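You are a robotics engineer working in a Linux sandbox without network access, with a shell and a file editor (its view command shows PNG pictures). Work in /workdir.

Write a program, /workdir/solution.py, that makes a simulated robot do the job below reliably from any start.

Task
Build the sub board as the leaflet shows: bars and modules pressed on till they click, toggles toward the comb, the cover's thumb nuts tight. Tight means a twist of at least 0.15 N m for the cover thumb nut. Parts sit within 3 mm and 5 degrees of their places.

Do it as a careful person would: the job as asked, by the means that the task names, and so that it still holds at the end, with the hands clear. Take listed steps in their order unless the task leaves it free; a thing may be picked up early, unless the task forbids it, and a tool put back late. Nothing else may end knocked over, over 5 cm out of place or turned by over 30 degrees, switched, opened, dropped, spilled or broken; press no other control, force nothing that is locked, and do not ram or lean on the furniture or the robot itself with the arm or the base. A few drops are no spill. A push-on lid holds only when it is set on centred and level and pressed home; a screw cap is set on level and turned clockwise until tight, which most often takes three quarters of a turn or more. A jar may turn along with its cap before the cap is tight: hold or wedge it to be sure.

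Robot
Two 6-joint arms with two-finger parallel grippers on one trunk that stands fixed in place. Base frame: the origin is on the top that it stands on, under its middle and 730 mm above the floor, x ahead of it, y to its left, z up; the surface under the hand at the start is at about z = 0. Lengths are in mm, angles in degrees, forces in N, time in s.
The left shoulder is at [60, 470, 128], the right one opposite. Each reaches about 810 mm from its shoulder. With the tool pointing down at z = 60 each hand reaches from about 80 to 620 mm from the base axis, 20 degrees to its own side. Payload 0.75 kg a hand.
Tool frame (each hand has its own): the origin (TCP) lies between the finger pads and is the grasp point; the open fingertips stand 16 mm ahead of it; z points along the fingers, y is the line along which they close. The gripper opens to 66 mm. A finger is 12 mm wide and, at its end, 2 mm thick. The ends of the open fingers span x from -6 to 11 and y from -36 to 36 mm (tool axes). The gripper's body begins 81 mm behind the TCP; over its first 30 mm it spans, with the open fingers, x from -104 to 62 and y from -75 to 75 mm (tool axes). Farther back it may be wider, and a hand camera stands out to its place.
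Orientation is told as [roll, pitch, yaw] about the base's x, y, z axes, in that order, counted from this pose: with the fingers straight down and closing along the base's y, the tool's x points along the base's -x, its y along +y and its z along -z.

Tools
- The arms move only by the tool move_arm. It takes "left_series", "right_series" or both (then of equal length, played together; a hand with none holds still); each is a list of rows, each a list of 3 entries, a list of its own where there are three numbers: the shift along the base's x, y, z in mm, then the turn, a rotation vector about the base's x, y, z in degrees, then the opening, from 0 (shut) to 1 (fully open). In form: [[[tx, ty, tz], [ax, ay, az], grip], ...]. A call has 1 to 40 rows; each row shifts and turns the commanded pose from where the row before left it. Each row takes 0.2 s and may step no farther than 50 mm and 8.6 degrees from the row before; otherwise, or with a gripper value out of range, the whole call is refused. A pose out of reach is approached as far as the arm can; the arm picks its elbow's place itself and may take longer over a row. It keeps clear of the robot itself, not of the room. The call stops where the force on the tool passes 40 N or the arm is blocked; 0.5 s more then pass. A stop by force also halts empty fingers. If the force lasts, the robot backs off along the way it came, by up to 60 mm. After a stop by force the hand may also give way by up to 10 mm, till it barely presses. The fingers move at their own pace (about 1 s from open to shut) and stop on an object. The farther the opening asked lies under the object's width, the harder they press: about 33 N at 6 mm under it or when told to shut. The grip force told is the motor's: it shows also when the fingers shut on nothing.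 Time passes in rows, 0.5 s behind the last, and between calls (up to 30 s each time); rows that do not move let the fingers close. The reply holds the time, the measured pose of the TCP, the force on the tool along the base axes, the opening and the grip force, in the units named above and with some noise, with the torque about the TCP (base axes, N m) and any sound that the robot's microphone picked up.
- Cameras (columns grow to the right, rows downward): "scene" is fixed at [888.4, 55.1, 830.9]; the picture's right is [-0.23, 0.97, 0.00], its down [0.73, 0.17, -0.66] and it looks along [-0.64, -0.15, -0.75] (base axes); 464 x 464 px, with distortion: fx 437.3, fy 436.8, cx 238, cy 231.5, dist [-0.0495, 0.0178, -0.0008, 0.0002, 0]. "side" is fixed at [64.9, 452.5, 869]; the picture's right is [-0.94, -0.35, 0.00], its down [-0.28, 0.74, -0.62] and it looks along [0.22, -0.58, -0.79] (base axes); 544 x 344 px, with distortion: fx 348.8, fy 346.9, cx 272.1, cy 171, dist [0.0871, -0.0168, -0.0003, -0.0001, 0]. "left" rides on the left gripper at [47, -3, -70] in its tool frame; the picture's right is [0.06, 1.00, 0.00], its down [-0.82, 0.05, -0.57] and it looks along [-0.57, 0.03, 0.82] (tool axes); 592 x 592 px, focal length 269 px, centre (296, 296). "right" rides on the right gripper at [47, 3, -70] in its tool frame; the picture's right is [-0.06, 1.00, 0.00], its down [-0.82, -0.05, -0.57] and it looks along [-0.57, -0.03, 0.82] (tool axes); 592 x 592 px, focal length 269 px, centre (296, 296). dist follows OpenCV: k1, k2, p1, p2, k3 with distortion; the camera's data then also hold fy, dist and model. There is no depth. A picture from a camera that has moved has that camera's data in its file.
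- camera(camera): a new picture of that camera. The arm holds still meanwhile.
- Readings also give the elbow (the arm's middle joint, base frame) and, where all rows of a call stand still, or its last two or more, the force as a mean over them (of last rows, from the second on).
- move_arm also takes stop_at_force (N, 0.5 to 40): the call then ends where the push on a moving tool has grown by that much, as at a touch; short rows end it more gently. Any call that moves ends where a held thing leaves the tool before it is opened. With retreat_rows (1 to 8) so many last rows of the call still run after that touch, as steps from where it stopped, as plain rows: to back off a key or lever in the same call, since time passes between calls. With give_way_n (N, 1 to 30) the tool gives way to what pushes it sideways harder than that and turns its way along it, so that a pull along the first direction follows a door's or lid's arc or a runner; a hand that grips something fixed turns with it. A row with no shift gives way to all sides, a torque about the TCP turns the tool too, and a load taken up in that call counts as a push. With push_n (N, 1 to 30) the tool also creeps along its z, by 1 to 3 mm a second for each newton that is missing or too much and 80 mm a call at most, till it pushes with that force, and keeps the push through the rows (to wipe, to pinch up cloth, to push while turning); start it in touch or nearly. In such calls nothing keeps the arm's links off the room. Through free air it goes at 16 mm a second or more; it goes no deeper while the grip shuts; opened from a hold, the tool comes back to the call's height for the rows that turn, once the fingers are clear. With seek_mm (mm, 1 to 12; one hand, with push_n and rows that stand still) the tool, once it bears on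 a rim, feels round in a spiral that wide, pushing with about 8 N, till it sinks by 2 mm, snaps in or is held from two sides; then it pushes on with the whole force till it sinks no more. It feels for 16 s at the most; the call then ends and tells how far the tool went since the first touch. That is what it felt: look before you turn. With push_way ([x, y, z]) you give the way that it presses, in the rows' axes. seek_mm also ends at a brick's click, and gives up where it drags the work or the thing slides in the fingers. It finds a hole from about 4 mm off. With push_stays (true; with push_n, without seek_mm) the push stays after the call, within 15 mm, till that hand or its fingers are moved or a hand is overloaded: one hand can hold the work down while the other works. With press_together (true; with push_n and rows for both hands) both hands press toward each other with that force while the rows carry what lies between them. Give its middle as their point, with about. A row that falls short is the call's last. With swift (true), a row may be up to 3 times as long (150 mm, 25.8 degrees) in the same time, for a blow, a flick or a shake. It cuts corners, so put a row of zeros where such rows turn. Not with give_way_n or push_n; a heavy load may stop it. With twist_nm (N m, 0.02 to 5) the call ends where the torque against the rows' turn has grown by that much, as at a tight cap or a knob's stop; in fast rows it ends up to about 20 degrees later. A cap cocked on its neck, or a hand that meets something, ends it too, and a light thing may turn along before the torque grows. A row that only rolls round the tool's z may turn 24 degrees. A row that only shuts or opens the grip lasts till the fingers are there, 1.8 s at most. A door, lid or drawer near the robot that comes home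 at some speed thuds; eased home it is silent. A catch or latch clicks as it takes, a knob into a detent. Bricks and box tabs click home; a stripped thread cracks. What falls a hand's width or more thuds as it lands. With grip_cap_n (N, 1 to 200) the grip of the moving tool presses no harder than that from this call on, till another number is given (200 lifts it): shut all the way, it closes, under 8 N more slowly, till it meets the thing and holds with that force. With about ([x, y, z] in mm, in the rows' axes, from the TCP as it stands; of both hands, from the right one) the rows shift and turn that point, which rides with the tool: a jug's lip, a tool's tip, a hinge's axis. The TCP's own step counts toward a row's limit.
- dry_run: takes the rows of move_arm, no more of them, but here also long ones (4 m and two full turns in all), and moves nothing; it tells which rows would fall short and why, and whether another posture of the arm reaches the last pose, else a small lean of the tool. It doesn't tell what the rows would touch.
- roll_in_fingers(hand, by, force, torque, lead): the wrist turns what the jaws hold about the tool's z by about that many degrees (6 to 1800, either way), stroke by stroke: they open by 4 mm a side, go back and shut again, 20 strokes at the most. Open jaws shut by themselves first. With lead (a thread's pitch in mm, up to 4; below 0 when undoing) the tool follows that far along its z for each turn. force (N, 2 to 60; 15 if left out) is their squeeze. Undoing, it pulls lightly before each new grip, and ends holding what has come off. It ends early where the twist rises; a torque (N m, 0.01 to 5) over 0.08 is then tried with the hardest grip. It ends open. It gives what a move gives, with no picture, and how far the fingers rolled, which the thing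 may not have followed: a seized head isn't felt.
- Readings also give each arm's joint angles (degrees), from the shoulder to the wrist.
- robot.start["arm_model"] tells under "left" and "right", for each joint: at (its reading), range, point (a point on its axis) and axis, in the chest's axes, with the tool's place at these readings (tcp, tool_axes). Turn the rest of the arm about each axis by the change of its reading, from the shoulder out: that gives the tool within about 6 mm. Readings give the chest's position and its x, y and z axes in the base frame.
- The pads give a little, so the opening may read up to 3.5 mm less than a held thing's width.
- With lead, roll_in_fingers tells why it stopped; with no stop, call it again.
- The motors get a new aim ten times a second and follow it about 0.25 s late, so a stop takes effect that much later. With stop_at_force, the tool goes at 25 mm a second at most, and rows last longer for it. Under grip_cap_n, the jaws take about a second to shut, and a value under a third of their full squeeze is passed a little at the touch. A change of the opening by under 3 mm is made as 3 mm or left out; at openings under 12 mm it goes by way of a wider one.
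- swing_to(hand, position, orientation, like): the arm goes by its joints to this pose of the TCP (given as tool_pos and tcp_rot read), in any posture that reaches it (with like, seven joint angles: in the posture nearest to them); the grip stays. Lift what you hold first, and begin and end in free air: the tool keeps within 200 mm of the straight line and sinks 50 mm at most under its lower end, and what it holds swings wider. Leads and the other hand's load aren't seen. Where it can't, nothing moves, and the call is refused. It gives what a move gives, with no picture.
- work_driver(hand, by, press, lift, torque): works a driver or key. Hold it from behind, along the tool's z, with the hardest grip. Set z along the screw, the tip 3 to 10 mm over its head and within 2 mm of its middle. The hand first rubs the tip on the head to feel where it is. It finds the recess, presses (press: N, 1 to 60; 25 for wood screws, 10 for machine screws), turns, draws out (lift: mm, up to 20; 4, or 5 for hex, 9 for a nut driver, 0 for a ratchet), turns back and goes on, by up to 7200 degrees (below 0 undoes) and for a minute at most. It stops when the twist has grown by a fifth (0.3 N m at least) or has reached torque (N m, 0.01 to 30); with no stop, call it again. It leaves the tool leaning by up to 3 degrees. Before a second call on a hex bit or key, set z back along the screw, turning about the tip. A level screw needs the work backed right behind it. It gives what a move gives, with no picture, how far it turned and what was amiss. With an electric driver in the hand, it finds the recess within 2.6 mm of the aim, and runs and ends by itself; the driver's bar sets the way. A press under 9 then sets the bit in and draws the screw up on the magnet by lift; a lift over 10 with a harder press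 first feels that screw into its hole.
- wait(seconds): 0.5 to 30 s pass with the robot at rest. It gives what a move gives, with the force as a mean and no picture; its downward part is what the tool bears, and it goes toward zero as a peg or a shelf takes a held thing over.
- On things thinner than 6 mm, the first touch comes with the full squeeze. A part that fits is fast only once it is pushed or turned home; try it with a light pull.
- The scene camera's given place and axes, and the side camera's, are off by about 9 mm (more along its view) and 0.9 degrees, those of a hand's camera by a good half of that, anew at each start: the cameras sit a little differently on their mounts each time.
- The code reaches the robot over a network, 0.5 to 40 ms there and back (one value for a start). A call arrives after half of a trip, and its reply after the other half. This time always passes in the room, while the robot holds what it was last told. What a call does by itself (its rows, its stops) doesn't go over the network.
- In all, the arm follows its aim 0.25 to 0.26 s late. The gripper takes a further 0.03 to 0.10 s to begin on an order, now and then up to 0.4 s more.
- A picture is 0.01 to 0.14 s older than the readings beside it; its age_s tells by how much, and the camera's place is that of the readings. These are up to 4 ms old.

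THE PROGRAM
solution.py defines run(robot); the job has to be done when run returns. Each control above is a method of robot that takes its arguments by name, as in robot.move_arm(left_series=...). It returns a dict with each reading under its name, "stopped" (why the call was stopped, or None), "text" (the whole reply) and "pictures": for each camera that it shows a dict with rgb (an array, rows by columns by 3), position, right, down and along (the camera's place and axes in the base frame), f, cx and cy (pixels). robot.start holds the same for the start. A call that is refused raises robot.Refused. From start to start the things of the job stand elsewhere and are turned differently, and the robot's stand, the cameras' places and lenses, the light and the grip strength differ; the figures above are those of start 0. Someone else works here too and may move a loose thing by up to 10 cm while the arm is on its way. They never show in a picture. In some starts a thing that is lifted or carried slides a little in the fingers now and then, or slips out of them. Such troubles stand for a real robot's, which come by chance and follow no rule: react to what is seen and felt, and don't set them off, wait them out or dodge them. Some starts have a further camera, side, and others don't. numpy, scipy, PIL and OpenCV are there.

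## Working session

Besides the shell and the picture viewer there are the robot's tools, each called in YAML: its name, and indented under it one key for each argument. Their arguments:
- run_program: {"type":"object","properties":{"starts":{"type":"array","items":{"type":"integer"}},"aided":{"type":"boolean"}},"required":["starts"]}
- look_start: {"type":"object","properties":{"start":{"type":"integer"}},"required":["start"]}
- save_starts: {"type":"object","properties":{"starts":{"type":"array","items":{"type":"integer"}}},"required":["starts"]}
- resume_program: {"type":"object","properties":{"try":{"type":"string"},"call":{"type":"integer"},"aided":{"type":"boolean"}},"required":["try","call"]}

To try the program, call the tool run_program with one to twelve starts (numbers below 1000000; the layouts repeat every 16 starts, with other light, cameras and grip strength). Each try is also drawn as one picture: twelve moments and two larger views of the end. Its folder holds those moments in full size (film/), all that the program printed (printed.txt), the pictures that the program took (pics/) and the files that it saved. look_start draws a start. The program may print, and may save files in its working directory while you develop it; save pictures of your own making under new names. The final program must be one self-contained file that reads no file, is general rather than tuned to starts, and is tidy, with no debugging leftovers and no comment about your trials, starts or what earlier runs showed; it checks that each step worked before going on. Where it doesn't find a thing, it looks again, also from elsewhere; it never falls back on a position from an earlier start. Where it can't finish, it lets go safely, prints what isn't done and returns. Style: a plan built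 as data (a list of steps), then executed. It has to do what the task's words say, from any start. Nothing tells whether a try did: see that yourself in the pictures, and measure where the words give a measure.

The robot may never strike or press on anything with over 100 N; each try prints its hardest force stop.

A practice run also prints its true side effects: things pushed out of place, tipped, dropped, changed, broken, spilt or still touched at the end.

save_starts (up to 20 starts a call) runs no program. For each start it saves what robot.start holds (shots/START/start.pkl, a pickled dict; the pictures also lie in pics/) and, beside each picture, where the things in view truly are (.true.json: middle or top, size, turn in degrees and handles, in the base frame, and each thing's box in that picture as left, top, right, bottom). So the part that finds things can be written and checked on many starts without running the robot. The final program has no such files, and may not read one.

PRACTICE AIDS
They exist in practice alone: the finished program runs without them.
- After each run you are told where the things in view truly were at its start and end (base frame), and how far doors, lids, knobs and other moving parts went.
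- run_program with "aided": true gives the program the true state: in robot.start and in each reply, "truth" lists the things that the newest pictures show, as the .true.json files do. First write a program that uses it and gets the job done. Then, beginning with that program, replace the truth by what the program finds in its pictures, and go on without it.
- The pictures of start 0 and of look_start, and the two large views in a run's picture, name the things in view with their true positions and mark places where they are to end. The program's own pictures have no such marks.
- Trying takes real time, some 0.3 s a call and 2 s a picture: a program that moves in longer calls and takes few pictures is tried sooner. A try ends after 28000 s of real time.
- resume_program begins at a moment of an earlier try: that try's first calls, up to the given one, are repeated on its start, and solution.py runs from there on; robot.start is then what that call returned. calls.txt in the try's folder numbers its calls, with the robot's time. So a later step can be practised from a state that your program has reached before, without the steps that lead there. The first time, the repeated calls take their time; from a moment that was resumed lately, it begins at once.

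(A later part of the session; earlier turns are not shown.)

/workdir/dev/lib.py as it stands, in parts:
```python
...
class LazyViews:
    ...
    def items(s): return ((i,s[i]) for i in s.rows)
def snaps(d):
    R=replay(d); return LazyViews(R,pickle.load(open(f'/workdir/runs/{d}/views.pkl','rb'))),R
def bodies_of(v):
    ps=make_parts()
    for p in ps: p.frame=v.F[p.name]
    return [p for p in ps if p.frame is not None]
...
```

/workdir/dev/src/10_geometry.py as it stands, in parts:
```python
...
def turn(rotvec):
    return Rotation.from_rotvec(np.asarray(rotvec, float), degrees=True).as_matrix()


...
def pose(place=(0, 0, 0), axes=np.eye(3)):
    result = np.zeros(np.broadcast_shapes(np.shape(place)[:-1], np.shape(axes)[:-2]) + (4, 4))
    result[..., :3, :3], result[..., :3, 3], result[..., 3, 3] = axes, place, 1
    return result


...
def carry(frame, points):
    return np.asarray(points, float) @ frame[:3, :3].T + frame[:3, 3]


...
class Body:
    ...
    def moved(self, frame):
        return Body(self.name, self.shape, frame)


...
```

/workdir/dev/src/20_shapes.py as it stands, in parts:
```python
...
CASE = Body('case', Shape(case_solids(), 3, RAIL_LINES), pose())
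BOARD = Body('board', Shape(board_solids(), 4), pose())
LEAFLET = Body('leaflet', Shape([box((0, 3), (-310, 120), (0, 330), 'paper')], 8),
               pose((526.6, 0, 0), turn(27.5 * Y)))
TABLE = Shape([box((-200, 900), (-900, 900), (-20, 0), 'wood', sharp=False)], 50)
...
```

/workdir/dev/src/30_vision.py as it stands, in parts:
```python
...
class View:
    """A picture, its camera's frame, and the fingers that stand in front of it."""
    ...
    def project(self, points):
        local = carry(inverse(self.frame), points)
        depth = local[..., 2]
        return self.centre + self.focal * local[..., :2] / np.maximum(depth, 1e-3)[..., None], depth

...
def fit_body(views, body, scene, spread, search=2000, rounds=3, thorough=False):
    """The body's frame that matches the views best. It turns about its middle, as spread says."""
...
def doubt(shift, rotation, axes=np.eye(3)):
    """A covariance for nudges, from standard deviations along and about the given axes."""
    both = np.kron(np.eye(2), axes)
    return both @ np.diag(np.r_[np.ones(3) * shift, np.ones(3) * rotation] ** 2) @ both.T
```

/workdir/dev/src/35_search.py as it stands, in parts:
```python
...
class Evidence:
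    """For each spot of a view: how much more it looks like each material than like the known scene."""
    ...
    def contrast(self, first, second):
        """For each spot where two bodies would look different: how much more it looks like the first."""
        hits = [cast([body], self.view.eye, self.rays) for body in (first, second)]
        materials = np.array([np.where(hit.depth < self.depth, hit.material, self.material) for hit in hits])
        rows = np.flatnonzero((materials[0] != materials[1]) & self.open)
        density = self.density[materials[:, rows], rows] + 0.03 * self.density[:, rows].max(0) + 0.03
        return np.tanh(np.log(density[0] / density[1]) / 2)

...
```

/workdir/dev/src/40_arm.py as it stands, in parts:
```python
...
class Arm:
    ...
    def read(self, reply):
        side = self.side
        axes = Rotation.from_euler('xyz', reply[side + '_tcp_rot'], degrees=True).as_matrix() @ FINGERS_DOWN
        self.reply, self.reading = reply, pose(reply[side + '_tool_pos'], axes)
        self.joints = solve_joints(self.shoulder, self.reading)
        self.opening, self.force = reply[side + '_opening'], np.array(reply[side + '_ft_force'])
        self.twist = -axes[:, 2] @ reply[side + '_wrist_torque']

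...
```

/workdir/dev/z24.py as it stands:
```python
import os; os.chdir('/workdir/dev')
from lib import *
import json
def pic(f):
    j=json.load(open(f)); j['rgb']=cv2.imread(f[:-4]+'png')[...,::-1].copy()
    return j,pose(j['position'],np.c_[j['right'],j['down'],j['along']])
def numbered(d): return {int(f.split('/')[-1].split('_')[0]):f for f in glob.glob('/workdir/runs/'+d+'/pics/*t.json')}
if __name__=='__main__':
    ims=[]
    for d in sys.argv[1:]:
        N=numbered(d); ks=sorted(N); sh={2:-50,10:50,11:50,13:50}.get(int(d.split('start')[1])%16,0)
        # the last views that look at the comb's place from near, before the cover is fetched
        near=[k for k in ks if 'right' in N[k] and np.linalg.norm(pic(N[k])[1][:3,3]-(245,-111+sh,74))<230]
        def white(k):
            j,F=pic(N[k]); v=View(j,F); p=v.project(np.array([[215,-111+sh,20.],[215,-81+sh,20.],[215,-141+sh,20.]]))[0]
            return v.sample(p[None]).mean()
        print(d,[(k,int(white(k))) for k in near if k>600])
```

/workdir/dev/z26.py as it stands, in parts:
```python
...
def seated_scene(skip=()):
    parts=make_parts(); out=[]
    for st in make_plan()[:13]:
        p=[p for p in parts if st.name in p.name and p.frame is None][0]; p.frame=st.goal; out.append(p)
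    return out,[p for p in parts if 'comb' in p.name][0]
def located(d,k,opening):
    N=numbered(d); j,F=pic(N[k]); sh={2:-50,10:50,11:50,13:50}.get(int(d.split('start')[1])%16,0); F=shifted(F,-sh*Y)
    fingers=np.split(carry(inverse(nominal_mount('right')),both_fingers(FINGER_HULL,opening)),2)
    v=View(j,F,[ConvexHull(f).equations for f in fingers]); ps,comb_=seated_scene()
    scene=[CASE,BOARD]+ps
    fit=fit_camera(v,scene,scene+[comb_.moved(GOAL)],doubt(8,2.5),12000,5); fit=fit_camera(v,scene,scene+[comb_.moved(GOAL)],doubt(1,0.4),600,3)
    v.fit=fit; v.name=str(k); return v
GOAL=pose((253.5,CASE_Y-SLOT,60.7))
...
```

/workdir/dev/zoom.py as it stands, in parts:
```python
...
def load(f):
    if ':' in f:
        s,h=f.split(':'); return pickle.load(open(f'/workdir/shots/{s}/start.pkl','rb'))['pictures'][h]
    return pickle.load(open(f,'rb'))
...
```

```bash
cd /workdir/dev; cat debug.py hooks.py; cat mkres.py; sed -n 60,282p src/50_plan.py
```

```text
# ======================= DEV ONLY =======================
import pickle, traceback, time
np.set_printoptions(precision=2, suppress=True, linewidth=200)
class Recorder:
    def __init__(s, robot):
        s._r = robot; s.start = robot.start; s.Refused = robot.Refused; s.log = [('start', {}, s._pack(robot.start))]
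    def _pack(s, r):
        r = dict(r); r['pictures'] = {k: dict(p, rgb=cv2.imencode('.jpg', np.asarray(p['rgb']), [1, 98, cv2.IMWRITE_JPEG_SAMPLING_FACTOR, cv2.IMWRITE_JPEG_SAMPLING_FACTOR_444])[1]) for k, p in r.get('pictures', {}).items()}
        return r
    def __getattr__(s, name):
        def f(**kw):
            r = getattr(s._r, name)(**kw); s.log.append((name, kw, s._pack(r))); return r
        return f
REC = None
_LOG = []
def dbg(*a):
    _LOG.append(f'[{len(REC.log) - 1 if REC else 0}] ' + ' '.join(f'{x:.2f}' if isinstance(x, (float, np.floating)) else str(x) for x in a))
def run(robot):
    global REC
    REC = Recorder(robot); t = time.process_time()
    try: main(REC)
    except Exception: dbg(traceback.format_exc()); print(traceback.format_exc()[-600:])
    finally:
        dbg('cpu', time.process_time() - t); finish()
        pickle.dump(REC.log, open('replay.pkl', 'wb')); open('log.txt', 'w').write('\n'.join(_LOG) + '\n')
def said(r): return [l for l in r['text'].splitlines() if not l.startswith(('left_','right_','chest','time','left joints','right joints'))]
def truth_of(name): return [(*map(int,t['centre']),int(t['yaw']),t['tilt']) for t in REC.log[-1][2].get('truth',[]) if t['name'] in name and 195<t['centre'][0]<385 and -260<t['centre'][1]<70]
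VIEWS=[]
_look=Bench.look
def _look2(b,arm):
    v=_look(b,arm); VIEWS.append((arm.held and arm.held.name,len(REC.log)-1,arm.side,v.frame,v.blinds,{p.name:p.frame for p in b.parts},arm.mount,v.located))
    if not v.located: dbg('NOT LOCATED')
    return v
Bench.look=_look2
_call=Arm.call
def _call2(a,control,**kw):
    r=_call(a,control,**kw); t=[l for l in said(r) if not l.startswith('stops so far')]
    if t and t!=['heard: snap'] and control!='roll_in_fingers': dbg('SAID',t)
    CMDS.append((len(REC.log)-1,a.side,a.command,a.joints,a.guessing))
    return r
Arm.call=_call2; CMDS=[]
STATES=[]
def checkpoint(b,step):
    STATES.append((len(REC.log)-1,step.name,pickle.dumps(({p.name:(p.frame,bool(p.seat),p.last_seen) for p in b.parts},{s:(a.calibration.__dict__,a.lag.__dict__,{k:v for k,v in a.__dict__.items() if k not in('robot','calibration','lag','reply','held')}) for s,a in b.arms.items()},b.stand.frame))))
    dbg('CHECKPOINT',step.name)
def finish():
    pickle.dump(VIEWS,open('views.pkl','wb')); pickle.dump(STATES,open('states.pkl','wb')); pickle.dump(CMDS,open('cmds.pkl','wb'))

_survey=Bench.survey
def _survey2(b):
    _survey(b); dbg('SURVEY missing',[p.name for p in b.parts if p.frame is None]); checkpoint(b,Step(None,'survey',None))
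Bench.survey=_survey2

PATIENCE=3600
# mkres.py rundir call  -> res.py (embedded state)
import sys,pickle,base64
S=pickle.load(open(f'/workdir/runs/{sys.argv[1]}/states.pkl','rb'))
if len(sys.argv)<3: print([(s[0],s[1]) for s in S]); sys.exit()
k=[i for i,s in enumerate(S) if s[0]==int(sys.argv[2])][0]
open('res.py','w').write(f'''
import base64
DONE={k}
def restore(robot):
    P,A,base=pickle.loads(base64.b64decode({base64.b64encode(S[k][2])!r}))
    b=Bench.__new__(Bench); b.robot=robot; b.parts=make_parts(); b.leaflet=LEAFLET.moved(LEAFLET.frame); b.table,b.stand=Body('table',TABLE,base),Body('stand',STAND,base); b.arms={{}}
    for p in b.parts: p.frame,p.seat,p.last_seen=P[p.name]
    for s,(c,l,d) in A.items():
        a=Arm(robot,s,base); a.calibration.__dict__.update(c); a.lag.__dict__.update(l); a.__dict__.update(d); b.arms[s]=a
    return b
''')
            for side in (1, -1):
                fingers = shifted(tools, tools[:, :3, 1] * (side * np.reshape(openings, (-1, 1)) / 2))
                gap = np.minimum(gap, self.gap(carry_all(fingers, points * (1, side, 1)), radius) - margin)
        return gap

    def arm_gap(self, elbows, wrists):
        share = np.linspace(0, 0.8, 7)[:, None]
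        return self.gap(wrists[:, None] + share * (elbows - wrists)[:, None], 44) - 40


def foot_room(arm, tools, openings):
    """How far the hand keeps outside the rounded block that the robot guards about the arm's own foot."""
    reads = shifted(linkage(arm.shoulder, arm.calibration.rough_joints(tools))[0], -arm.shoulder * (1, 1, 0))
    halves = reads[:, :3, 1] * np.reshape(openings, (-1, 1)) / 2
    fingers = [carry_all(shifted(reads, side * halves), FINGER_SKIN * (1, side, 1)) for side in (1, -1)]
    points = np.concatenate(fingers + [carry_all(reads, HAND_SKIN)], axis=1)
    x, y = np.maximum(np.abs(points[..., 0]) - 35, 0), np.maximum(np.abs(points[..., 1]) - 23, 0)
    return np.maximum(np.sqrt(x ** 2 + y ** 2) - 73.6, points[..., 2] - 84).min(1)


def trunk_room(arm, tools, points=HAND_SKIN):
    """How far these points of the tool keep from the robot's trunk."""
    points = carry_all(inverse(arm.calibration.base_frame()) @ tools, np.vstack([points, FINGER_HULL[:1]]))
    return (np.sqrt(points[..., 0] ** 2 + points[..., 1] ** 2) - 35 - np.float32(25) * (points[..., 2] < 130)).min(1)


def raised(arm, joints, height):
    """The joint angles of a way up till the tool is at height: straight, but drawn in where the reach ends."""
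    read = linkage(arm.shoulder, joints)[0]
    frames = line(read, shifted(read, max(height - arm.calibration.rough_linkage(joints)[0][2, 3], 0) * Z), 16)
    wrists = frames[:, :3, 3] - WRIST_TO_TOOL * frames[:, :3, 2] - arm.shoulder
    reach = max(LONGEST_REACH, np.linalg.norm(wrists[0]))
    out = np.hypot(wrists[:, 0], wrists[:, 1])
    excess = np.maximum(out - np.sqrt(reach ** 2 - wrists[:, 2] ** 2), 0)
    path = solve_joints(arm.shoulder, shifted(frames, -excess[:, None] * unit(wrists * (1, 1, 0))))
    path = np.unwrap(np.vstack([joints, path[1:]]), period=360, axis=0)
    return np.clip(path, np.minimum(JOINT_LOW, joints), np.maximum(JOINT_HIGH, joints))


def air_way(arm, end, relief, load):
    """Legs from where the arm is to the joint angles end: up, across and down. load rides with the tool."""
    best, bulk = None, HAND_SKIN if load is None else np.vstack([HAND_SKIN, load])
    for height in range(40, 341, 20):
        up, down = raised(arm, arm.joints, height), raised(arm, end, height)[::-1]
        share = np.linspace(0, 1, 12 + int(np.abs(down[0] - up[-1]).max() / 2))[:, None]
        for bow in (0, 6, 12, 20):
            across = up[-1] + share * (down[0] - up[-1])
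            across[:, 0] += np.sign(arm.shoulder[1]) * bow * np.sin(np.pi * share[:, 0])
            tools, elbows, wrists = arm.calibration.rough_linkage(across)
            room = trunk_room(arm, tools, bulk)
            if room.min() >= min(25, room[0] - 3, room[-1] - 3):
                break
        gap = min(relief.hand_gap(tools, arm.opening, (12, 12, 24)).min(), relief.arm_gap(elbows, wrists).min(),
                  foot_room(arm, tools, arm.opening).min() + 12,
                  np.inf if load is None else relief.gap(carry_all(tools, load), 12).min())
        if best is None or gap > best[0] + 1:
            best = gap, [leg for leg in (up, across, down) if np.abs(leg[-1] - leg[0]).max() > 0.02]
        if gap > 26:
            break
    return best[1]


Grasps = namedtuple('Grasps', 'frames widths costs groups seats')
Leg = namedtuple('Leg', 'part arm row grasp square width origin target final')
APPROACH_GAP = 5.0
LEG_COST = 10.0
SKEWS = (0, 8, -8, 15, -15)


def list_grasps(kind):
    """Every tool frame, in the part's frame, that takes one of its pinches. Twins share a group."""
    rows = []
    for number, pinch in enumerate(kind.pinches):
        first = -Z if abs(pinch.axis[2]) < 0.5 else X
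        for group, (degrees, side) in enumerate(itertools.product(range(0, 360, 15), (1, -1))):
            along, across = turn(degrees * pinch.axis) @ first, side * pinch.axis
            pad = (0 if kind.twins is ANY_WAY and degrees == 0 else PAD_X, 0, TIP - PAD_DEPTH)
            frame = pose(pinch.point, np.c_[np.cross(across, along), across, along]) @ inverse(pose(pad))
            rows += [(twin @ frame, pinch.width, pinch.cost, 48 * number + group, pinch.seats) for twin in kind.twins]
    return Grasps(*[np.array(column) for column in zip(*rows)])


def resting(kind, down, place=(0, 0, 0), yaw=0.0):
    """The frame of a part that rests with this direction down, its middle over place."""
    axes = turn(yaw * Z) @ swing(down, -Z)
    middle = axes @ kind.shape.middle
    return pose(np.array(place, float) - (middle[0], middle[1], (kind.shape.points @ axes[2]).min()), axes)


def open_grasps(kind, grasps, frame):
    """The grasps whose fingers can come straight down beside the part as it lies."""
    tools = frame @ grasps.frames
    rows = np.flatnonzero((angle(tools[:, :3, 2], -Z) < 66) & (np.abs(tools[:, 2, 1]) < 0.36))
    if len(rows):
        lifted = shifted(frame, 300 * Z - frame[:3, 3])
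        own = Relief([Body('', kind.shape, lifted)], (-200, -200), (200, 200))
        wide = grasps.widths[rows] + 2 * APPROACH_GAP
        rows = rows[own.hand_gap(lifted @ grasps.frames[rows], wide, (1, 3, 12)) > 0]
    return rows


def grasp_costs(arm, relief, tools, widths, seating=None):
    """How awkward each tool frame is for the arm: infinite where it cannot be."""
    joints, final = arm.calibration.rough_joints(tools), seating is not None
    above = shifted(tools, max(35, seating.clear + 20 if final else 0) * Z)
    room = np.minimum(joint_room(joints), joint_room(arm.calibration.rough_joints(above)))
    cost = np.full(len(tools), np.inf)
    rows = np.flatnonzero(room > 2)
    if len(rows):
        tools, widths = tools[rows], widths[rows]
        wide = widths + 2 * APPROACH_GAP
        free = np.minimum(relief.hand_gap(tools, widths + 6, (0, 2, 12)),
                          relief.arm_gap(*arm.calibration.rough_linkage(joints[rows])[1:])) > 0
        own = np.minimum(foot_room(arm, tools, wide), trunk_room(arm, tools) + 6)
        free &= own > 0
        rows, tools, wide, own = rows[free], tools[free], wide[free], own[free]
    if len(rows):
        tilt = angle(tools[:, :3, 2], -Z)
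        cramped = 3 * (relief.hand_gap(tools, wide, (4, 12, 24)) < 0) + 14 * (relief.hand_gap(tools, wide) < 0)
        cost[rows] = ((tilt / (4 if final else 25)) ** 2 + 3 * (tools[:, 2, 1] / 0.2) ** 2 + (0 if final else cramped)
                      + 4 * np.exp(-room[rows] / 8) + np.abs(joints[rows, 5]) / 150 + np.abs(joints[rows, 3]) / 90
                      + 18 * np.exp(-own / 4.5) + np.maximum(-np.sign(arm.shoulder[1]) * tools[:, 1, 3] - 100, 0) / 40)
    return cost


def free_spots(relief, radius, count=16):
    """Level, open places on the table or the board, well apart, the roomiest first."""
    x, y = np.meshgrid(np.arange(120, 500, 10.0), np.arange(-490, 320, 10.0))
    spots = np.c_[x.ravel(), y.ravel(), np.zeros(x.size)]
    spots[:, 2] = relief.under(spots)
    reach = int(radius) + 6
    inside = np.minimum(spots[:, :2] - (BOARD_X[0], BOARD_Y[0]), (BOARD_X[1], BOARD_Y[1]) - spots[:, :2]).min(1)
    level = np.where(inside > 0, (inside > reach) & (np.abs(spots[:, 2] - BOARD_TOP) < 0.5),
                     (spots[:, 2] < 0.5) & (np.abs(spots[:, 1]) < 250))
    spots = spots[level & (relief.under(spots, reach) < spots[:, 2] + 0.5)]
    crowding = sum(np.minimum(relief.under(spots, reach + more) - spots[:, 2], 60) for more in (12, 32, 60, 92))
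    chosen = []
    for spot in spots[np.argsort(crowding, kind='stable')]:
        if len(chosen) < count and all(np.linalg.norm(spot - other) > 75 for other in chosen):
            chosen.append(spot)
    return chosen


def cost_table(grasps, rows, frames, arms, relief, seating=None, barred=()):
    """For each frame of a part, and each arm and group of grasps: the least cost, and the grasp that has it.

    barred holds the side and the tool frame of each grasp that has failed before."""
    shape = len(frames), len(arms), grasps.groups.max() + 1
    table, choice = np.full(shape, np.inf), np.zeros(shape, int)
    tools, widths = (frames[:, None] @ grasps.frames[rows]).reshape(-1, 4, 4), np.tile(grasps.widths[rows], len(frames))
    for a, arm in enumerate(arms):
        cost = np.concatenate([grasp_costs(arm, relief, tools[first:first + 500], widths[first:first + 500], seating)
                               for first in range(0, len(tools) + 1, 500)])
        for side, tool in barred:
            cost += 8 * (side == arm.side) * (np.abs(tools - tool)[:, :3, :3].max((1, 2)) < 0.3)
        cost = cost.reshape(len(frames), -1) + grasps.costs[rows] / 2
        for column, row in enumerate(rows):
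            better = cost[:, column] < table[:, a, grasps.groups[row]]
            table[better, a, grasps.groups[row]] = cost[better, column]
            choice[better, a, grasps.groups[row]] = row
    return table.reshape(len(frames), -1), choice.reshape(len(frames), -1)


def first_grasps(part, grasps, arms, relief, barred):
    """For each arm and group of grasps: the cost of taking the part as it lies, the grasp, and its frame.

    The fingers may come askew, since they square the part up."""
    options, pad = [], pose((PAD_X, 0, TIP - PAD_DEPTH))
    for skew in SKEWS:
        askew = grasps._replace(frames=grasps.frames @ pad @ pose(axes=turn(skew * X)) @ inverse(pad))
        rows = open_grasps(part.kind, askew, part.frame)
        (cost,), (choice,) = cost_table(askew, rows, part.frame[None], arms, relief, barred=barred)
        options.append((cost + 8 * bool(skew) + abs(skew) / 2, choice, askew.frames[choice]))
    costs, choices, frames = (np.array(column) for column in zip(*options))
    best = costs.argmin(0), np.arange(costs.shape[1])
    return costs[best], choices[best], frames[best]


def plan_route(part, step, arms, relief, barred=(), held=None):
    """The first leg, and the cost, of the cheapest chain of grasps and set-downs that brings the part to its seat.

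    With no step, the part is only to go to some free place. held is a leg that has to end at another place."""
    kind, grasps, goal = part.kind, list_grasps(part.kind), step and step.goal
    groups = grasps.groups.max() + 1
    if held is None:
        start, start_rows, start_frames = first_grasps(part, grasps, arms, relief, barred)
    else:
        start = np.full(len(arms) * groups, np.inf)
        start[arms.index(held.arm) * groups + grasps.groups[held.row]] = 0
        start_rows, start_frames = [held.row] * len(start), [held.grasp] * len(start)
    if not np.isfinite(start.min()):
        return None, np.inf
    frames, extra = [part.frame if goal is None else goal], [0.0]
    rows = open_grasps(kind, grasps, frames[0])
    rows = rows[grasps.seats[rows] & (goal is not None)]
    table, choice = cost_table(grasps, rows, frames[0][None], arms, relief, step and step.seating)
    if held is not None or (start + table).min() > LEG_COST:
        spots = free_spots(relief, np.hypot(*(kind.shape.bounds[1] - kind.shape.middle)[:2]))
        shunned = part.middle() if goal is None else None if held is None else held.target[:3, 3]
        spots = [spot for spot in spots if shunned is None or np.linalg.norm(spot - shunned) > 120]
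        for down, cost in kind.rests:
            if cost is not None and spots:
                yaws = (0,) if kind.twins is ANY_WAY and down[2] else range(0, 360, 30)
                places = np.array([resting(kind, down, spot, yaw) for spot in spots for yaw in yaws])
                more = cost_table(grasps, open_grasps(kind, grasps, places[0]), places, arms, relief)
                kept = 0 if goal is not None else 10 * (angle(part.frame[:3, :3] @ down, -Z) > 30)
                frames, extra = frames + list(places), extra + [cost + kept] * len(places)
                table, choice = np.vstack([table, more[0]]), np.vstack([choice, more[1]])
    to_go = np.r_[0, np.full(len(frames) - 1, np.inf)] if goal is not None else np.array(extra)
    for _ in range(4):
        holding = (table + to_go[:, None]).min(0) + LEG_COST
        to_go[1:] = np.minimum(to_go, (table + holding).min(1) + extra)[1:]
    totals = start + table + to_go[:, None] + LEG_COST
    if held is not None:
        totals[0] = np.inf
    place, column = np.unravel_index(totals.argmin(), totals.shape)
    if not np.isfinite(totals[place, column]):
        return None, np.inf
    taken, left = start_rows[column], choice[place, column]
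    target = frames[place] @ grasps.frames[left] @ inverse(grasps.frames[taken])
    leg = Leg(part, arms[column // groups], taken, start_frames[column], grasps.frames[taken], grasps.widths[taken],
              part.frame if held is None else held.origin, target, place == 0)
    return leg, totals[place, column]
```

```bash
cd /workdir/dev; ls ../v ../runs/004_start0 | head -60; cat > z29.py <<'E'
from z24 import *
best=[]
for d in [os.path.basename(p) for p in glob.glob('/workdir/runs/02[78]_*')]:
    sh={2:-50,10:50,11:50,13:50}.get(int(d.split('start')[1])%16,0)
    for k,f in numbered(d).items():
        j=json.load(open(f)); A=np.array([j['right'],j['down'],j['along']]); P=carry(LEAFLET.frame,[(0,-300,20),(0,110,20),(0,110,200),(0,-300,200)])+(0,sh,0)
        l=(P-j['position'])@A.T
        if l[:,2].min()<30: continue
        m=296+269*l[:,:2]/l[:,2:]
        if m.min()>-60 and m.max()<650: best.append((cv2.contourArea(m.astype(np.float32)),d,k))
best.sort(reverse=True); print(best[:6]); ims=[]
for _,d,k in best[:2]:
    j,F=pic(numbered(d)[k]); v=View(j,F); sh={2:-50,10:50,11:50,13:50}.get(int(d.split('start')[1])%16,0)
    y,z=np.meshgrid(np.linspace(130,-320,1500),np.linspace(260,0,760)); P=carry(LEAFLET.frame,np.c_[0*y.ravel(),y.ravel(),z.ravel()])+(0,sh,0)
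    ims.append(cv2.remap(j['rgb'][...,::-1].copy(),v.project(P)[0].reshape(760,1500,2).astype(np.float32),None,cv2.INTER_CUBIC))
cv2.imwrite('/workdir/v/a.png',ims[0])
E
python3 z29.py
```

```text
../runs/004_start0:
calls.txt
film
film.png
log.pkl
p000_r_enc.pkl
p001_r_enc.pkl
p002_r_enc.pkl
p003_r_enc.pkl
p004_r_enc.pkl
p005_r_enc.pkl
p006_r_enc.pkl
p007_r_enc.pkl
p008_r_enc.pkl
p009_r_enc.pkl
p010_r_enc.pkl
p011_r_enc.pkl
p012_r_enc.pkl
p013_r_comb.pkl
p014_r_comb.pkl
p015_r_comb.pkl
p016_r_bar.pkl
p017_r_bar.pkl
p018_r_cover.pkl
p019_r_cover.pkl
p020_r_cover.pkl
p021_r_cover.pkl
p022_r_entry.pkl
p023_r_entry.pkl
p024_r_entry.pkl
p025_r_entry.pkl
p026_r_entry.pkl
p027_r_entry.pkl
p028_r_nut.pkl
p029_r_nut.pkl
p030_r_home.pkl
p031_l_mod.pkl
p032_l_mod.pkl
p033_l_mod.pkl
p034_l_mod.pkl
p035_l_mod.pkl
p036_l_mod.pkl
p037_l_mod.pkl
p038_l_mod.pkl
p039_l_mod.pkl
p040_l_mod.pkl
p041_l_mod.pkl
p042_l_mod.pkl
p043_l_mod.pkl
p044_l_enc.pkl
p045_l_enc.pkl
p046_l_mod.pkl
p047_l_mod.pkl
p048_l_home.pkl
p049_s_end.pkl
pics
printed.txt
solution.py

../v:
[(172021.23629134436, '028_start5014', 797), (124451.51989313471, '028_start5017', 303), (120509.75367477996, '028_start5017', 297), (113625.32803071571, '028_start5008', 229), (110498.18555720046, '028_start5019', 183), (110472.61086938986, '028_start5008', 222)]
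```

View /workdir/v/a.png

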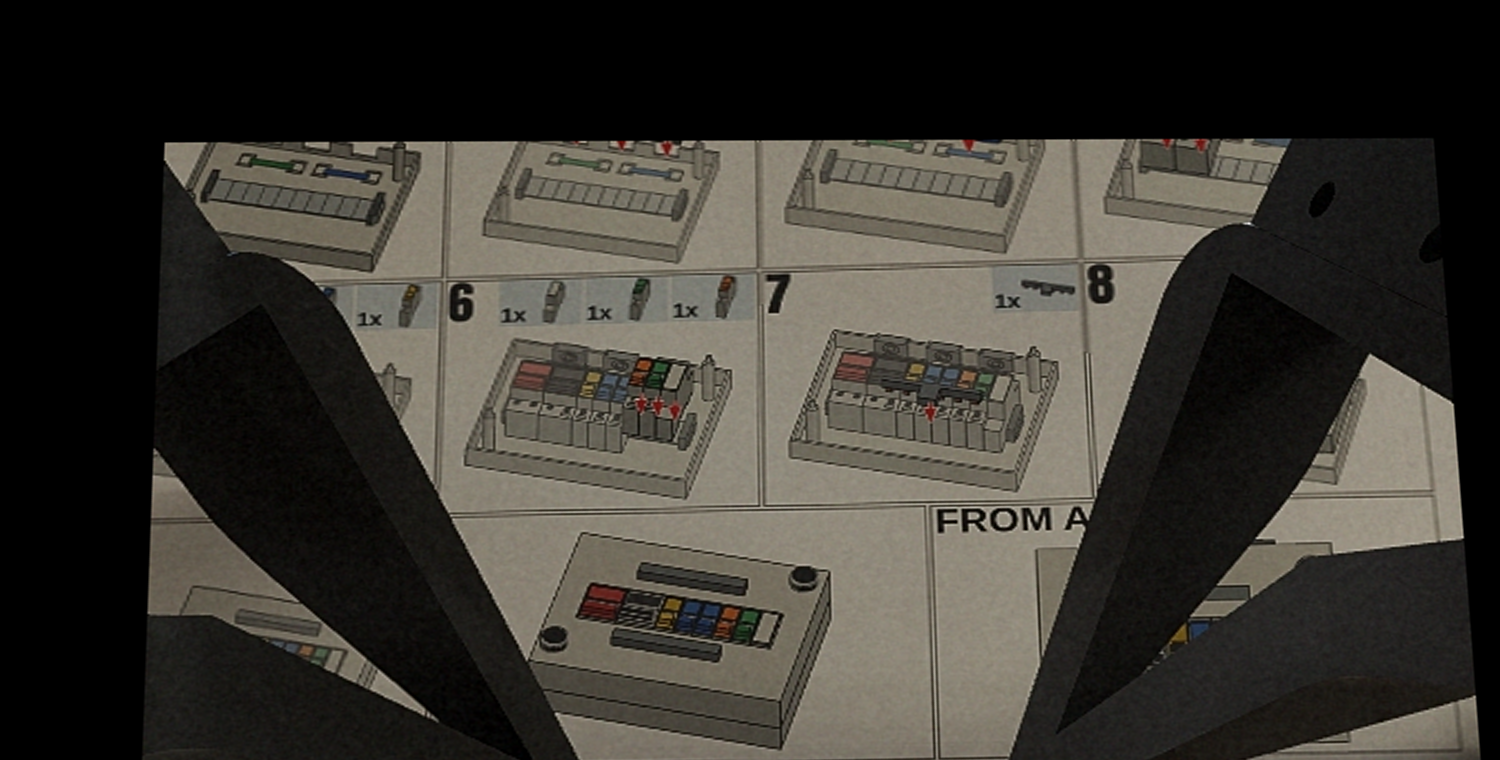

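```bash
cd /workdir/dev; python3 - <<'E'
import glob,re,collections,numpy as np
F=collections.defaultdict(list)
for f in sorted(glob.glob('/workdir/runs/0[12]*/log.txt')):
    name=None; prev=None
    for l in open(f):
        m=re.match(r'\[\d+\] LEG (.*?) (left|right)',l)
        if m: name=m[1].split()[-1] if 'comb' not in m[1] else 'comb'; prev=None
        m=re.match(r'\[\d+\] (bear|lowered|sunk) \[(.*?)\] \[(.*?)\] ?(True|False)?',l)
        if m and name:
            fz=float(m[3].split()[2]); z=float(m[2].split()[2])
            if name=='comb' and m[1]=='bear': F['comb pressed'+(' CLICK' if m[4]=='True' else '')].append(fz)
            if m[4]=='True' and prev is not None: F[name+' last force before click'].append(prev); name=None
            prev=fz
for k,v in F.items(): print(k,len(v),np.percentile(v,[0,10,50,90,100]).round(1))
E
grep -n "^def press" -B2 -A45 src/65_hands.py; grep -n "^def let_go" -A10 src/65_hands.py; grep -n "^def confirm_seat" -A26 src/70_job.py; cat e5.py | head -30; ls -t e*.py x*.py y*.py | head
```

```text
185-
186-
187:def press(arm, tool, newtons):
188-    """Bears down in small steps, straight over the frame tool, till a click or this force."""
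189-    for _ in range(14):
190-        if arm.clicked or arm.force[2] > newtons or arm.miss(tool)[2] > 5 or not arm.bear(tool, (0, 0, TIP), 3.5):
191-            break
192-        dbg('  bear', arm.miss(tool), arm.force, arm.clicked)
193-
194-
195-def seat(bench, arm, goal, seating):
196-    """Lowers the held part into its seat, and presses it home."""
197-    def tool(height=0.0, shift=(0, 0, 0)):
198-        return shifted(goal, height * Z + shift) @ inverse(arm.in_hand)
199-
200-    part, aside = arm.held, seating.aside * Y
201-    bench.travel(arm, tool(seating.clear + 12, aside))
202-    bench.check_load(arm)
203-    if angle(tool()[:3, 2], -Z) > 18:
204-        raise Mishap('it has turned in the fingers')
205-    if seating.aside:
206-        arm.settle(tool(seating.clear + 6, aside), 1.5, 2)
207-    for shift in SHIFTS:
208-        if not arm.move(tool(seating.rim + 11, aside), 10):
209-            break
210-        bench.check_load(arm)
211-        point, arm.clicked, aside = arm.in_hand[:3, 3], False, 0 * Y
212-        if angle(tool()[:3, 2], -Z) > 18 or not line_up(arm, tool(0, shift), point, seating.rim + 3.5):
213-            break
214-        home = sink(arm, tool(0, shift), point, seating)
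215-        if home is not None:
216-            press(arm, shifted(home, seating.snug * X), seating.force)
217-            bench.check_load(arm)
218-            dbg('by vision', offset(part.frame, goal), truth_of(part.name))
219-            if arm.clicked if seating.clicks else part.frame[2, 3] - goal[2, 3] < min(seating.inside, 4.8):
220-                return
221-        bench.feel_load(arm)
222-    bench.feel_load(arm)
223-    arm.move(shifted(arm.tool(), (tool(seating.clear + 12) - arm.tool())[2, 3] * Z), 10)
224-    raise Mishap('it does not go in')
225-
226-
227-# ----------------------------------------------------------------------------------------------
228-# Running a thumb nut down its stud
229-# ----------------------------------------------------------------------------------------------
230-STROKE = 145
231-TIGHT = 0.28
232-
68:def let_go(bench, arm):
69-    """Opens the fingers about the held part and rises."""
70-    part, tool = arm.held, arm.tool()
71-    arm.move(tool, 6, touch=True)
72-    arm.set_opening(widest_opening(arm, bench.relief(part), tool, arm.opening + 1))
73-    arm.held, part.frame = None, tool @ arm.in_hand
74-    arm.move(hover_over(arm, bench.relief(), tool), 12)
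75-
76-
77-def set_down(bench, arm, target):
78-    """Stands the held part at target."""
59:def confirm_seat(bench, leg, fast):
60-    """Looks whether the part that has been let go sits in its place, from more sides where it seems not to.
61-
62-    A part that is fast is not torn out again for a near miss."""
63-    arm, part, middle = leg.arm, leg.part, pose(leg.part.shape.middle)
64-    arm.set_opening(FULL_OPENING)
65-    views, scene, seated = [bench.look(arm)], bench.bodies(part) + [bench.table], part.moved(leg.target)
66-    for _ in range(3):
67-        views += bench.look_at(arm, seated.middle(), 110 + part.shape.radius, earlier=[view.frame for view in views])
68-        near, far = (fit_body(views, seated, scene, spread, search, 3, True)
69-                     for spread, search in ((doubt((0.3, 0.5, 0.3), 0.5), 0), (doubt(2.5, 4), 1500)))
70-        part.frame, fit = far if far[1].score > near[1].score + 0.08 else near
71-        miss = offset(part.frame @ middle, leg.target @ middle)
72-        dbg('RESULT', part.name, near[1].score, far[1].score, offset(far[0] @ middle, leg.target @ middle), truth_of(part.name))
73-        tilt = angle(part.frame[:3, 2], Z) / 2 if part.kind.twins is ANY_WAY else np.linalg.norm(miss[3:])
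74-        distance = np.linalg.norm([*miss[:2], max(miss[2], 0)]) if fit.score > 0.18 else np.inf
75-        if distance < 3 and tilt < 5:
76-            break
77-    else:
78-        if not fast or distance > 8:
79-            raise Mishap('it does not sit in its place')
80-        print(f'The {part.name} is fast, but seems to sit {distance:.0f} mm and {tilt:.0f} degrees off its place.')
81-    part.seat = leg
82-
83-
84-def put_in(bench, step):
85-    """Brings a part to its seat, by way of as many set-downs and new tries as it takes."""
def run(robot):
    x=X(robot); h='right'
    x.goto('left',[300,330,260],rpy(0,0,0))
    x.call('swing_to',hand=h,position=[300,-113,170],orientation=[0,0,60]); x.show(h,'swing')
    x.cmd[h]=(np.array([300,-113,170.]),rpy(0,0,60))
    q0=ik(h,*x.cmd[h]); q=q0.copy(); out=[]
    def go(q,n=1,tag=''):
        p,R=fk(h,q); x.goto(h,p,R,n=n); qr=ik(h,*x.pose(h)); out.append((tag,q.copy(),qr,x.last[h+'_ft_force'],x.last[h+'_wrist_torque']))
    for j in range(6):
        for s in [1]*6+[-1]*12+[1]*8:
            q[j]+=.3*s; go(q,1,j)
    for n in (1,4,12):
        for s in [1,1,1,-1,-1,-1,-1,-1,1,1,1,1]:
            q+=1.0*s; go(q,n,10+n)
    for k in range(8): go(q,1,30)
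    pickle.dump(out,open('hyst.pkl','wb'))
    x.save()
x9.py
x8.py
y6.py
y5.py
edit.py
y4.py
y3.py
y2.py
y1.py
x7.py
```

```bash
cd /workdir/dev; python3 - <<'E'
import glob,re,collections,numpy as np
F=collections.defaultdict(list)
for f in sorted(glob.glob('/workdir/runs/0[12]*/log.txt')):
    name=None; prev=None
    for l in open(f):
        l=re.sub(r'\s+',' ',l)
        m=re.match(r'\[\d+\] LEG (.*?) (left|right)',l)
        if m: name=m[1].split()[-1] if 'comb' not in m[1] else 'comb'; prev=None
        m=re.match(r'\[\d+\] (bear|lowered|sunk) \[(.*?)\] \[(.*?)\] ?(True|False)?',l)
        if m and name:
            fz=float(m[3].split()[2]); z=float(m[2].split()[2])
            if name=='comb' and m[1]=='bear': F['comb pressed'+(' CLICK' if m[4]=='True' else '')].append(fz)
            if m[4]=='True' and prev is not None: F[name+' last force before click'].append(prev); name=None
            prev=fz
for k,v in F.items(): print(k,len(v),np.percentile(v,[0,10,50,90,100]).round(1))
E
python3 mkres.py 026_start3007; cat x9.py | head -30; cat y6.py | head -30
```

```text
comb pressed 139 [ 1.3  3.6 10.1 15.9 36.6]
bar last force before click 82 [ 6.3  9.8 14.8 19.8 22.5]
switch last force before click 41 [ 8.9 14.1 17.2 20.  21.3]
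breaker last force before click 241 [ 9.  12.1 17.1 22.2 27. ]
module last force before click 40 [11.2 13.2 17.  23.7 26.5]
[(21, 'survey'), (49, 'cable entry'), (76, 'cable entry'), (105, 'cable entry'), (136, 'earth bar'), (202, 'neutral bar'), (269, 'main switch'), (320, 'earth leakage breaker'), (372, 'twenty five amp breaker'), (424, 'twenty amp breaker'), (473, 'twenty amp breaker'), (524, 'ten amp breaker'), (577, 'six amp breaker'), (634, 'blank module'), (666, 'comb busbar'), (695, 'sub board cover'), (902, 'cover thumb nut'), (1157, 'cover thumb nut'), (1172, 'last turn of a thumb nut'), (1189, 'last turn of a thumb nut')]
def main(robot):
    b=Bench(robot,make_parts()); b.survey(); a=b.arms['right']; b.use(a)
    p=min((q for q in b.parts if 'nut' in q.name and q.frame is not None),key=lambda q:q.frame[1,3])
    vs=b.look_at(a,p.middle(),150); vs+=b.look_at(a,p.middle(),150,earlier=[v.frame for v in vs]); b.examine(p,vs); dbg('nut',p.frame[:3,3]); checkpoint(b,Step(None,'looked',None))
    rel=b.relief(p); f=pose(p.frame[:3,3]); a.set_opening(33); out=[]
    for z,off in ((10.5,0),(10.5,3.5),(13,0),(13,3.5)):
        kind=nut()._replace(pinches=[Pinch((0,off,z),X,25,0)],twins=[pose(axes=turn(k*Z)) for k in range(0,360,15)])
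        g=list_grasps(kind); rows=open_grasps(kind,g,f); T=f@g.frames[rows]
        room=foot_room(a,T,33); free=(rel.hand_gap(T,31,(0,2,12))>0)&(joint_room(a.calibration.rough_joints(T))>2)
        for k in np.argsort(-np.where(free,room,-99))[:8]:
            qs=np.array([a.calibration.joints(shifted(T[k],h*Z)) for h in (160,100,70,50,40,30,20,10,5,0)]); way=np.sign(qs[-1]-qs[-3])
            qs=qs+a.lag.expect(gravity_load(a.shoulder,qs[-1]),way)
            fr=linkage(a.shoulder,np.vstack([np.linspace(a.joints,qs[0],9)[1:-1],qs]))[0]; rows_=[]; c=a.command
            for x in fr: s=offset(x,c); rows_.append([s[:3].tolist(),s[3:].tolist(),a.grip]); c=x
            t=robot.dry_run(right_series=rows_)['text']
            dbg(z,off,'room',room[k],'lean',angle(T[k,:3,2],-Z),T[k,:3,1],t[:120].replace('right hand would fall short: ','').replace("the arm would meet the robot's body",''))
    a.set_opening(66)
    def drag(way,behind,lean,newtons):
        top=p.middle()*(1,1,0)+(p.frame[2,3]+16)*Z-behind*way; out=unit((top-a.shoulder)*(1,1,0))
        axes=np.array([turn(lean*np.cross(Z,out))@turn(d*Z)@FINGERS_DOWN for d in range(0,360,15)])
        T=pose(top-axes@(PAD_X,0,TIP),axes); room=np.minimum(foot_room(a,T,0),joint_room(a.calibration.rough_joints(T))); t=T[room.argmax()]; dbg('drag room',room.max(),t[:3,1])
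        a.set_opening(0); b.travel(a,shifted(t,30*Z)); a.move(shifted(t,8*Z),10); a.settle(shifted(t,6*Z),1,3)
        for depth in (1,3,5,7):
            ok=a.move(shifted(t,-depth*Z),4,touch=True); dbg('down',ok,a.miss(t),a.force)
            if a.force[2]>newtons or not ok: break
        for k in (15,30):
            ok=a.move(shifted(t,-depth*Z+k*way),4,touch=True); dbg('along',ok,a.miss(t),a.force)
        a.move(shifted(a.tool(),40*Z)); a.set_opening(66); before=p.middle()
        vs=b.look_at(a,before+20*way,150); vs+=b.look_at(a,before+20*way,150,earlier=[v.frame for v in vs])
        p.lose(before); search_all([p],vs,b.bodies()+[b.table]); dbg('moved',p.middle()-before,angle(p.frame[:3,2],Z))
from lib import *
ims=[]
for n,name in ((1,'earth bar'),(2,'neutral bar'),(12,'earth bar'),(8,'neutral bar')):
    vs,bases,R=survey(n); F=pickle.load(open(f'found_old/found{n}.pkl','rb')); parts=make_parts()
    for p in parts: p.frame=F[p.name]
    part=[p for p in parts if p.name==name][0]; scene=[CASE,BOARD,LEAFLET,Body('table',TABLE,bases['right'])]+[p for p in parts if p is not part and p.frame is not None]
    k=0
    for v in vs[:-1]:
        px,dep=v.project(part.middle())
        if not v.inside(px,10) or dep>330: continue
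        e=Evidence(v,scene); h=cast([part],v.eye,e.rays); t=tint(cv2.resize(v.rgb,tuple(e.size),interpolation=cv2.INTER_AREA)).reshape(-1,3); s=''
        for mat in np.unique(h.material[h.material>=0]):
            for nm,sel in (('T',h.normal[:,2]>.7),('S',h.normal[:,2]<.3)):
                rows=np.flatnonzero((h.material==mat)&sel&(h.depth<e.depth)&e.open)
                if len(rows)>12: s+=' %s%s %d %s o%.2f'%(MATERIALS[mat],nm,len(rows),np.round(np.median(t[rows],0)-tint(PALETTE[mat]),2),e.odds[mat,rows].mean())
        r,a=e.likeness(skin_of(part.shape),part.frame[None])
        if a[0]>100:
            print(v.name,int(dep),'%.2f'%(r[0]/a[0]),re.sub(' +',' ',s))
            if k<2: ims.append(closeup(v,part.middle(),45,330,[],scene=scene,r=.6)); k+=1
sheet(ims,4)
```

```bash
cd /workdir/dev; cat > z30.py <<'E'
from z26 import *
SL=pose((1.9,0,2.4),turn(-25*Y)); ps,C=seated_scene(); mid=pose(C.shape.middle)
def judge(vs,scene):
    near,far=(fit_body(vs,C.moved(GOAL),scene,s,n,3,True) for s,n in ((doubt((0.3,0.5,0.3),0.5),0),(doubt(2.5,4),1500)))
    up=fit_body(vs,C.moved(GOAL),scene,doubt(1,1),300,3,True)
    sl=fit_body(vs,C.moved(GOAL@SL),scene,doubt(1,1),300,3,True)
    ev=[Evidence(v,scene) for v in vs]; vote=np.concatenate([e.contrast(C.moved(sl[0]),C.moved(up[0])) for e in ev])
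    return 'near %.2f far %.2f up %.2f slump %.2f  diff %.2f vote %.2f'%(near[1].score,far[1].score,up[1].score,sl[1].score,sl[1].score-up[1].score,vote.sum()/(len(vote)+20))
scene=[CASE,BOARD]+ps+[Body('table',TABLE,pose())]
for d,ks in (('028_start5014',(822,824)),('028_start5016',(702,704)),('028_start5008',(758,760))):
    print(d,judge([located(d,k,66) for k in ks],scene))
for d in sorted(os.path.basename(p) for p in glob.glob('/workdir/runs/02[56]_*')):
    log=open(f'/workdir/runs/{d}/log.txt').read().splitlines()
    n=int([l for l in log if 'RESULT comb' in l][-1].split(']')[0][1:]); V,R=snaps(d)
    vs=[V[i] for i in V if n-3<=i<=n]; sc=[CASE,BOARD,Body('table',TABLE,pose())]+[p for p in bodies_of(vs[-1]) if 'comb' not in p.name]
    print(d,len(vs),judge(vs,sc),flush=True); del V,R
E
python3 z30.py
```

```text
028_start5014 near 0.23 far 0.26 up 0.30 slump 0.46  diff 0.15 vote -0.05
028_start5016 near 0.31 far 0.37 up 0.35 slump 0.21  diff -0.14 vote -0.37
028_start5008 near 0.38 far 0.44 up 0.43 slump 0.30  diff -0.13 vote -0.41
025_start2002 2 near 0.41 far 0.47 up 0.47 slump 0.32  diff -0.15 vote -0.21
025_start2005 2 near 0.42 far 0.47 up 0.46 slump 0.29  diff -0.17 vote -0.34
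025_start2006 2 near 0.34 far 0.42 up 0.41 slump 0.28  diff -0.13 vote -0.14
025_start2007 2 near 0.32 far 0.33 up 0.35 slump 0.22  diff -0.13 vote -0.39
025_start2009 2 near 0.39 far 0.45 up 0.43 slump 0.27  diff -0.16 vote -0.37
025_start2010 2 near 0.32 far 0.40 up 0.37 slump 0.27  diff -0.10 vote -0.33
025_start2011 2 near 0.30 far 0.34 up 0.30 slump 0.27  diff -0.04 vote -0.26
025_start2012 2 near 0.43 far 0.44 up 0.45 slump 0.24  diff -0.21 vote -0.42
025_start2013 2 near 0.34 far 0.37 up 0.36 slump 0.15  diff -0.21 vote -0.39
025_start2015 2 near 0.43 far 0.44 up 0.44 slump 0.22  diff -0.22 vote -0.19
026_start3000 2 near 0.32 far 0.38 up 0.34 slump 0.22  diff -0.12 vote -0.27
026_start3003 2 near 0.26 far 0.29 up 0.26 slump 0.19  diff -0.07 vote -0.27
026_start3004 2 near 0.37 far 0.44 up 0.42 slump 0.22  diff -0.20 vote -0.43
026_start3006 2 near 0.36 far 0.50 up 0.46 slump 0.30  diff -0.16 vote -0.41
026_start3007 2 near 0.29 far 0.34 up 0.34 slump 0.25  diff -0.09 vote -0.36
026_start3008 2 near 0.25 far 0.33 up 0.33 slump 0.23  diff -0.11 vote -0.25
026_start3009 2 near 0.41 far 0.49 up 0.47 slump 0.31  diff -0.16 vote -0.23
026_start3011 2 near 0.35 far 0.43 up 0.42 slump 0.27  diff -0.15 vote -0.38
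026_start3012 2 near 0.37 far 0.37 up 0.39 slump 0.23  diff -0.16 vote -0.23
026_start3015 2 near 0.35 far 0.44 up 0.39 slump 0.32  diff -0.07 vote -0.25
```

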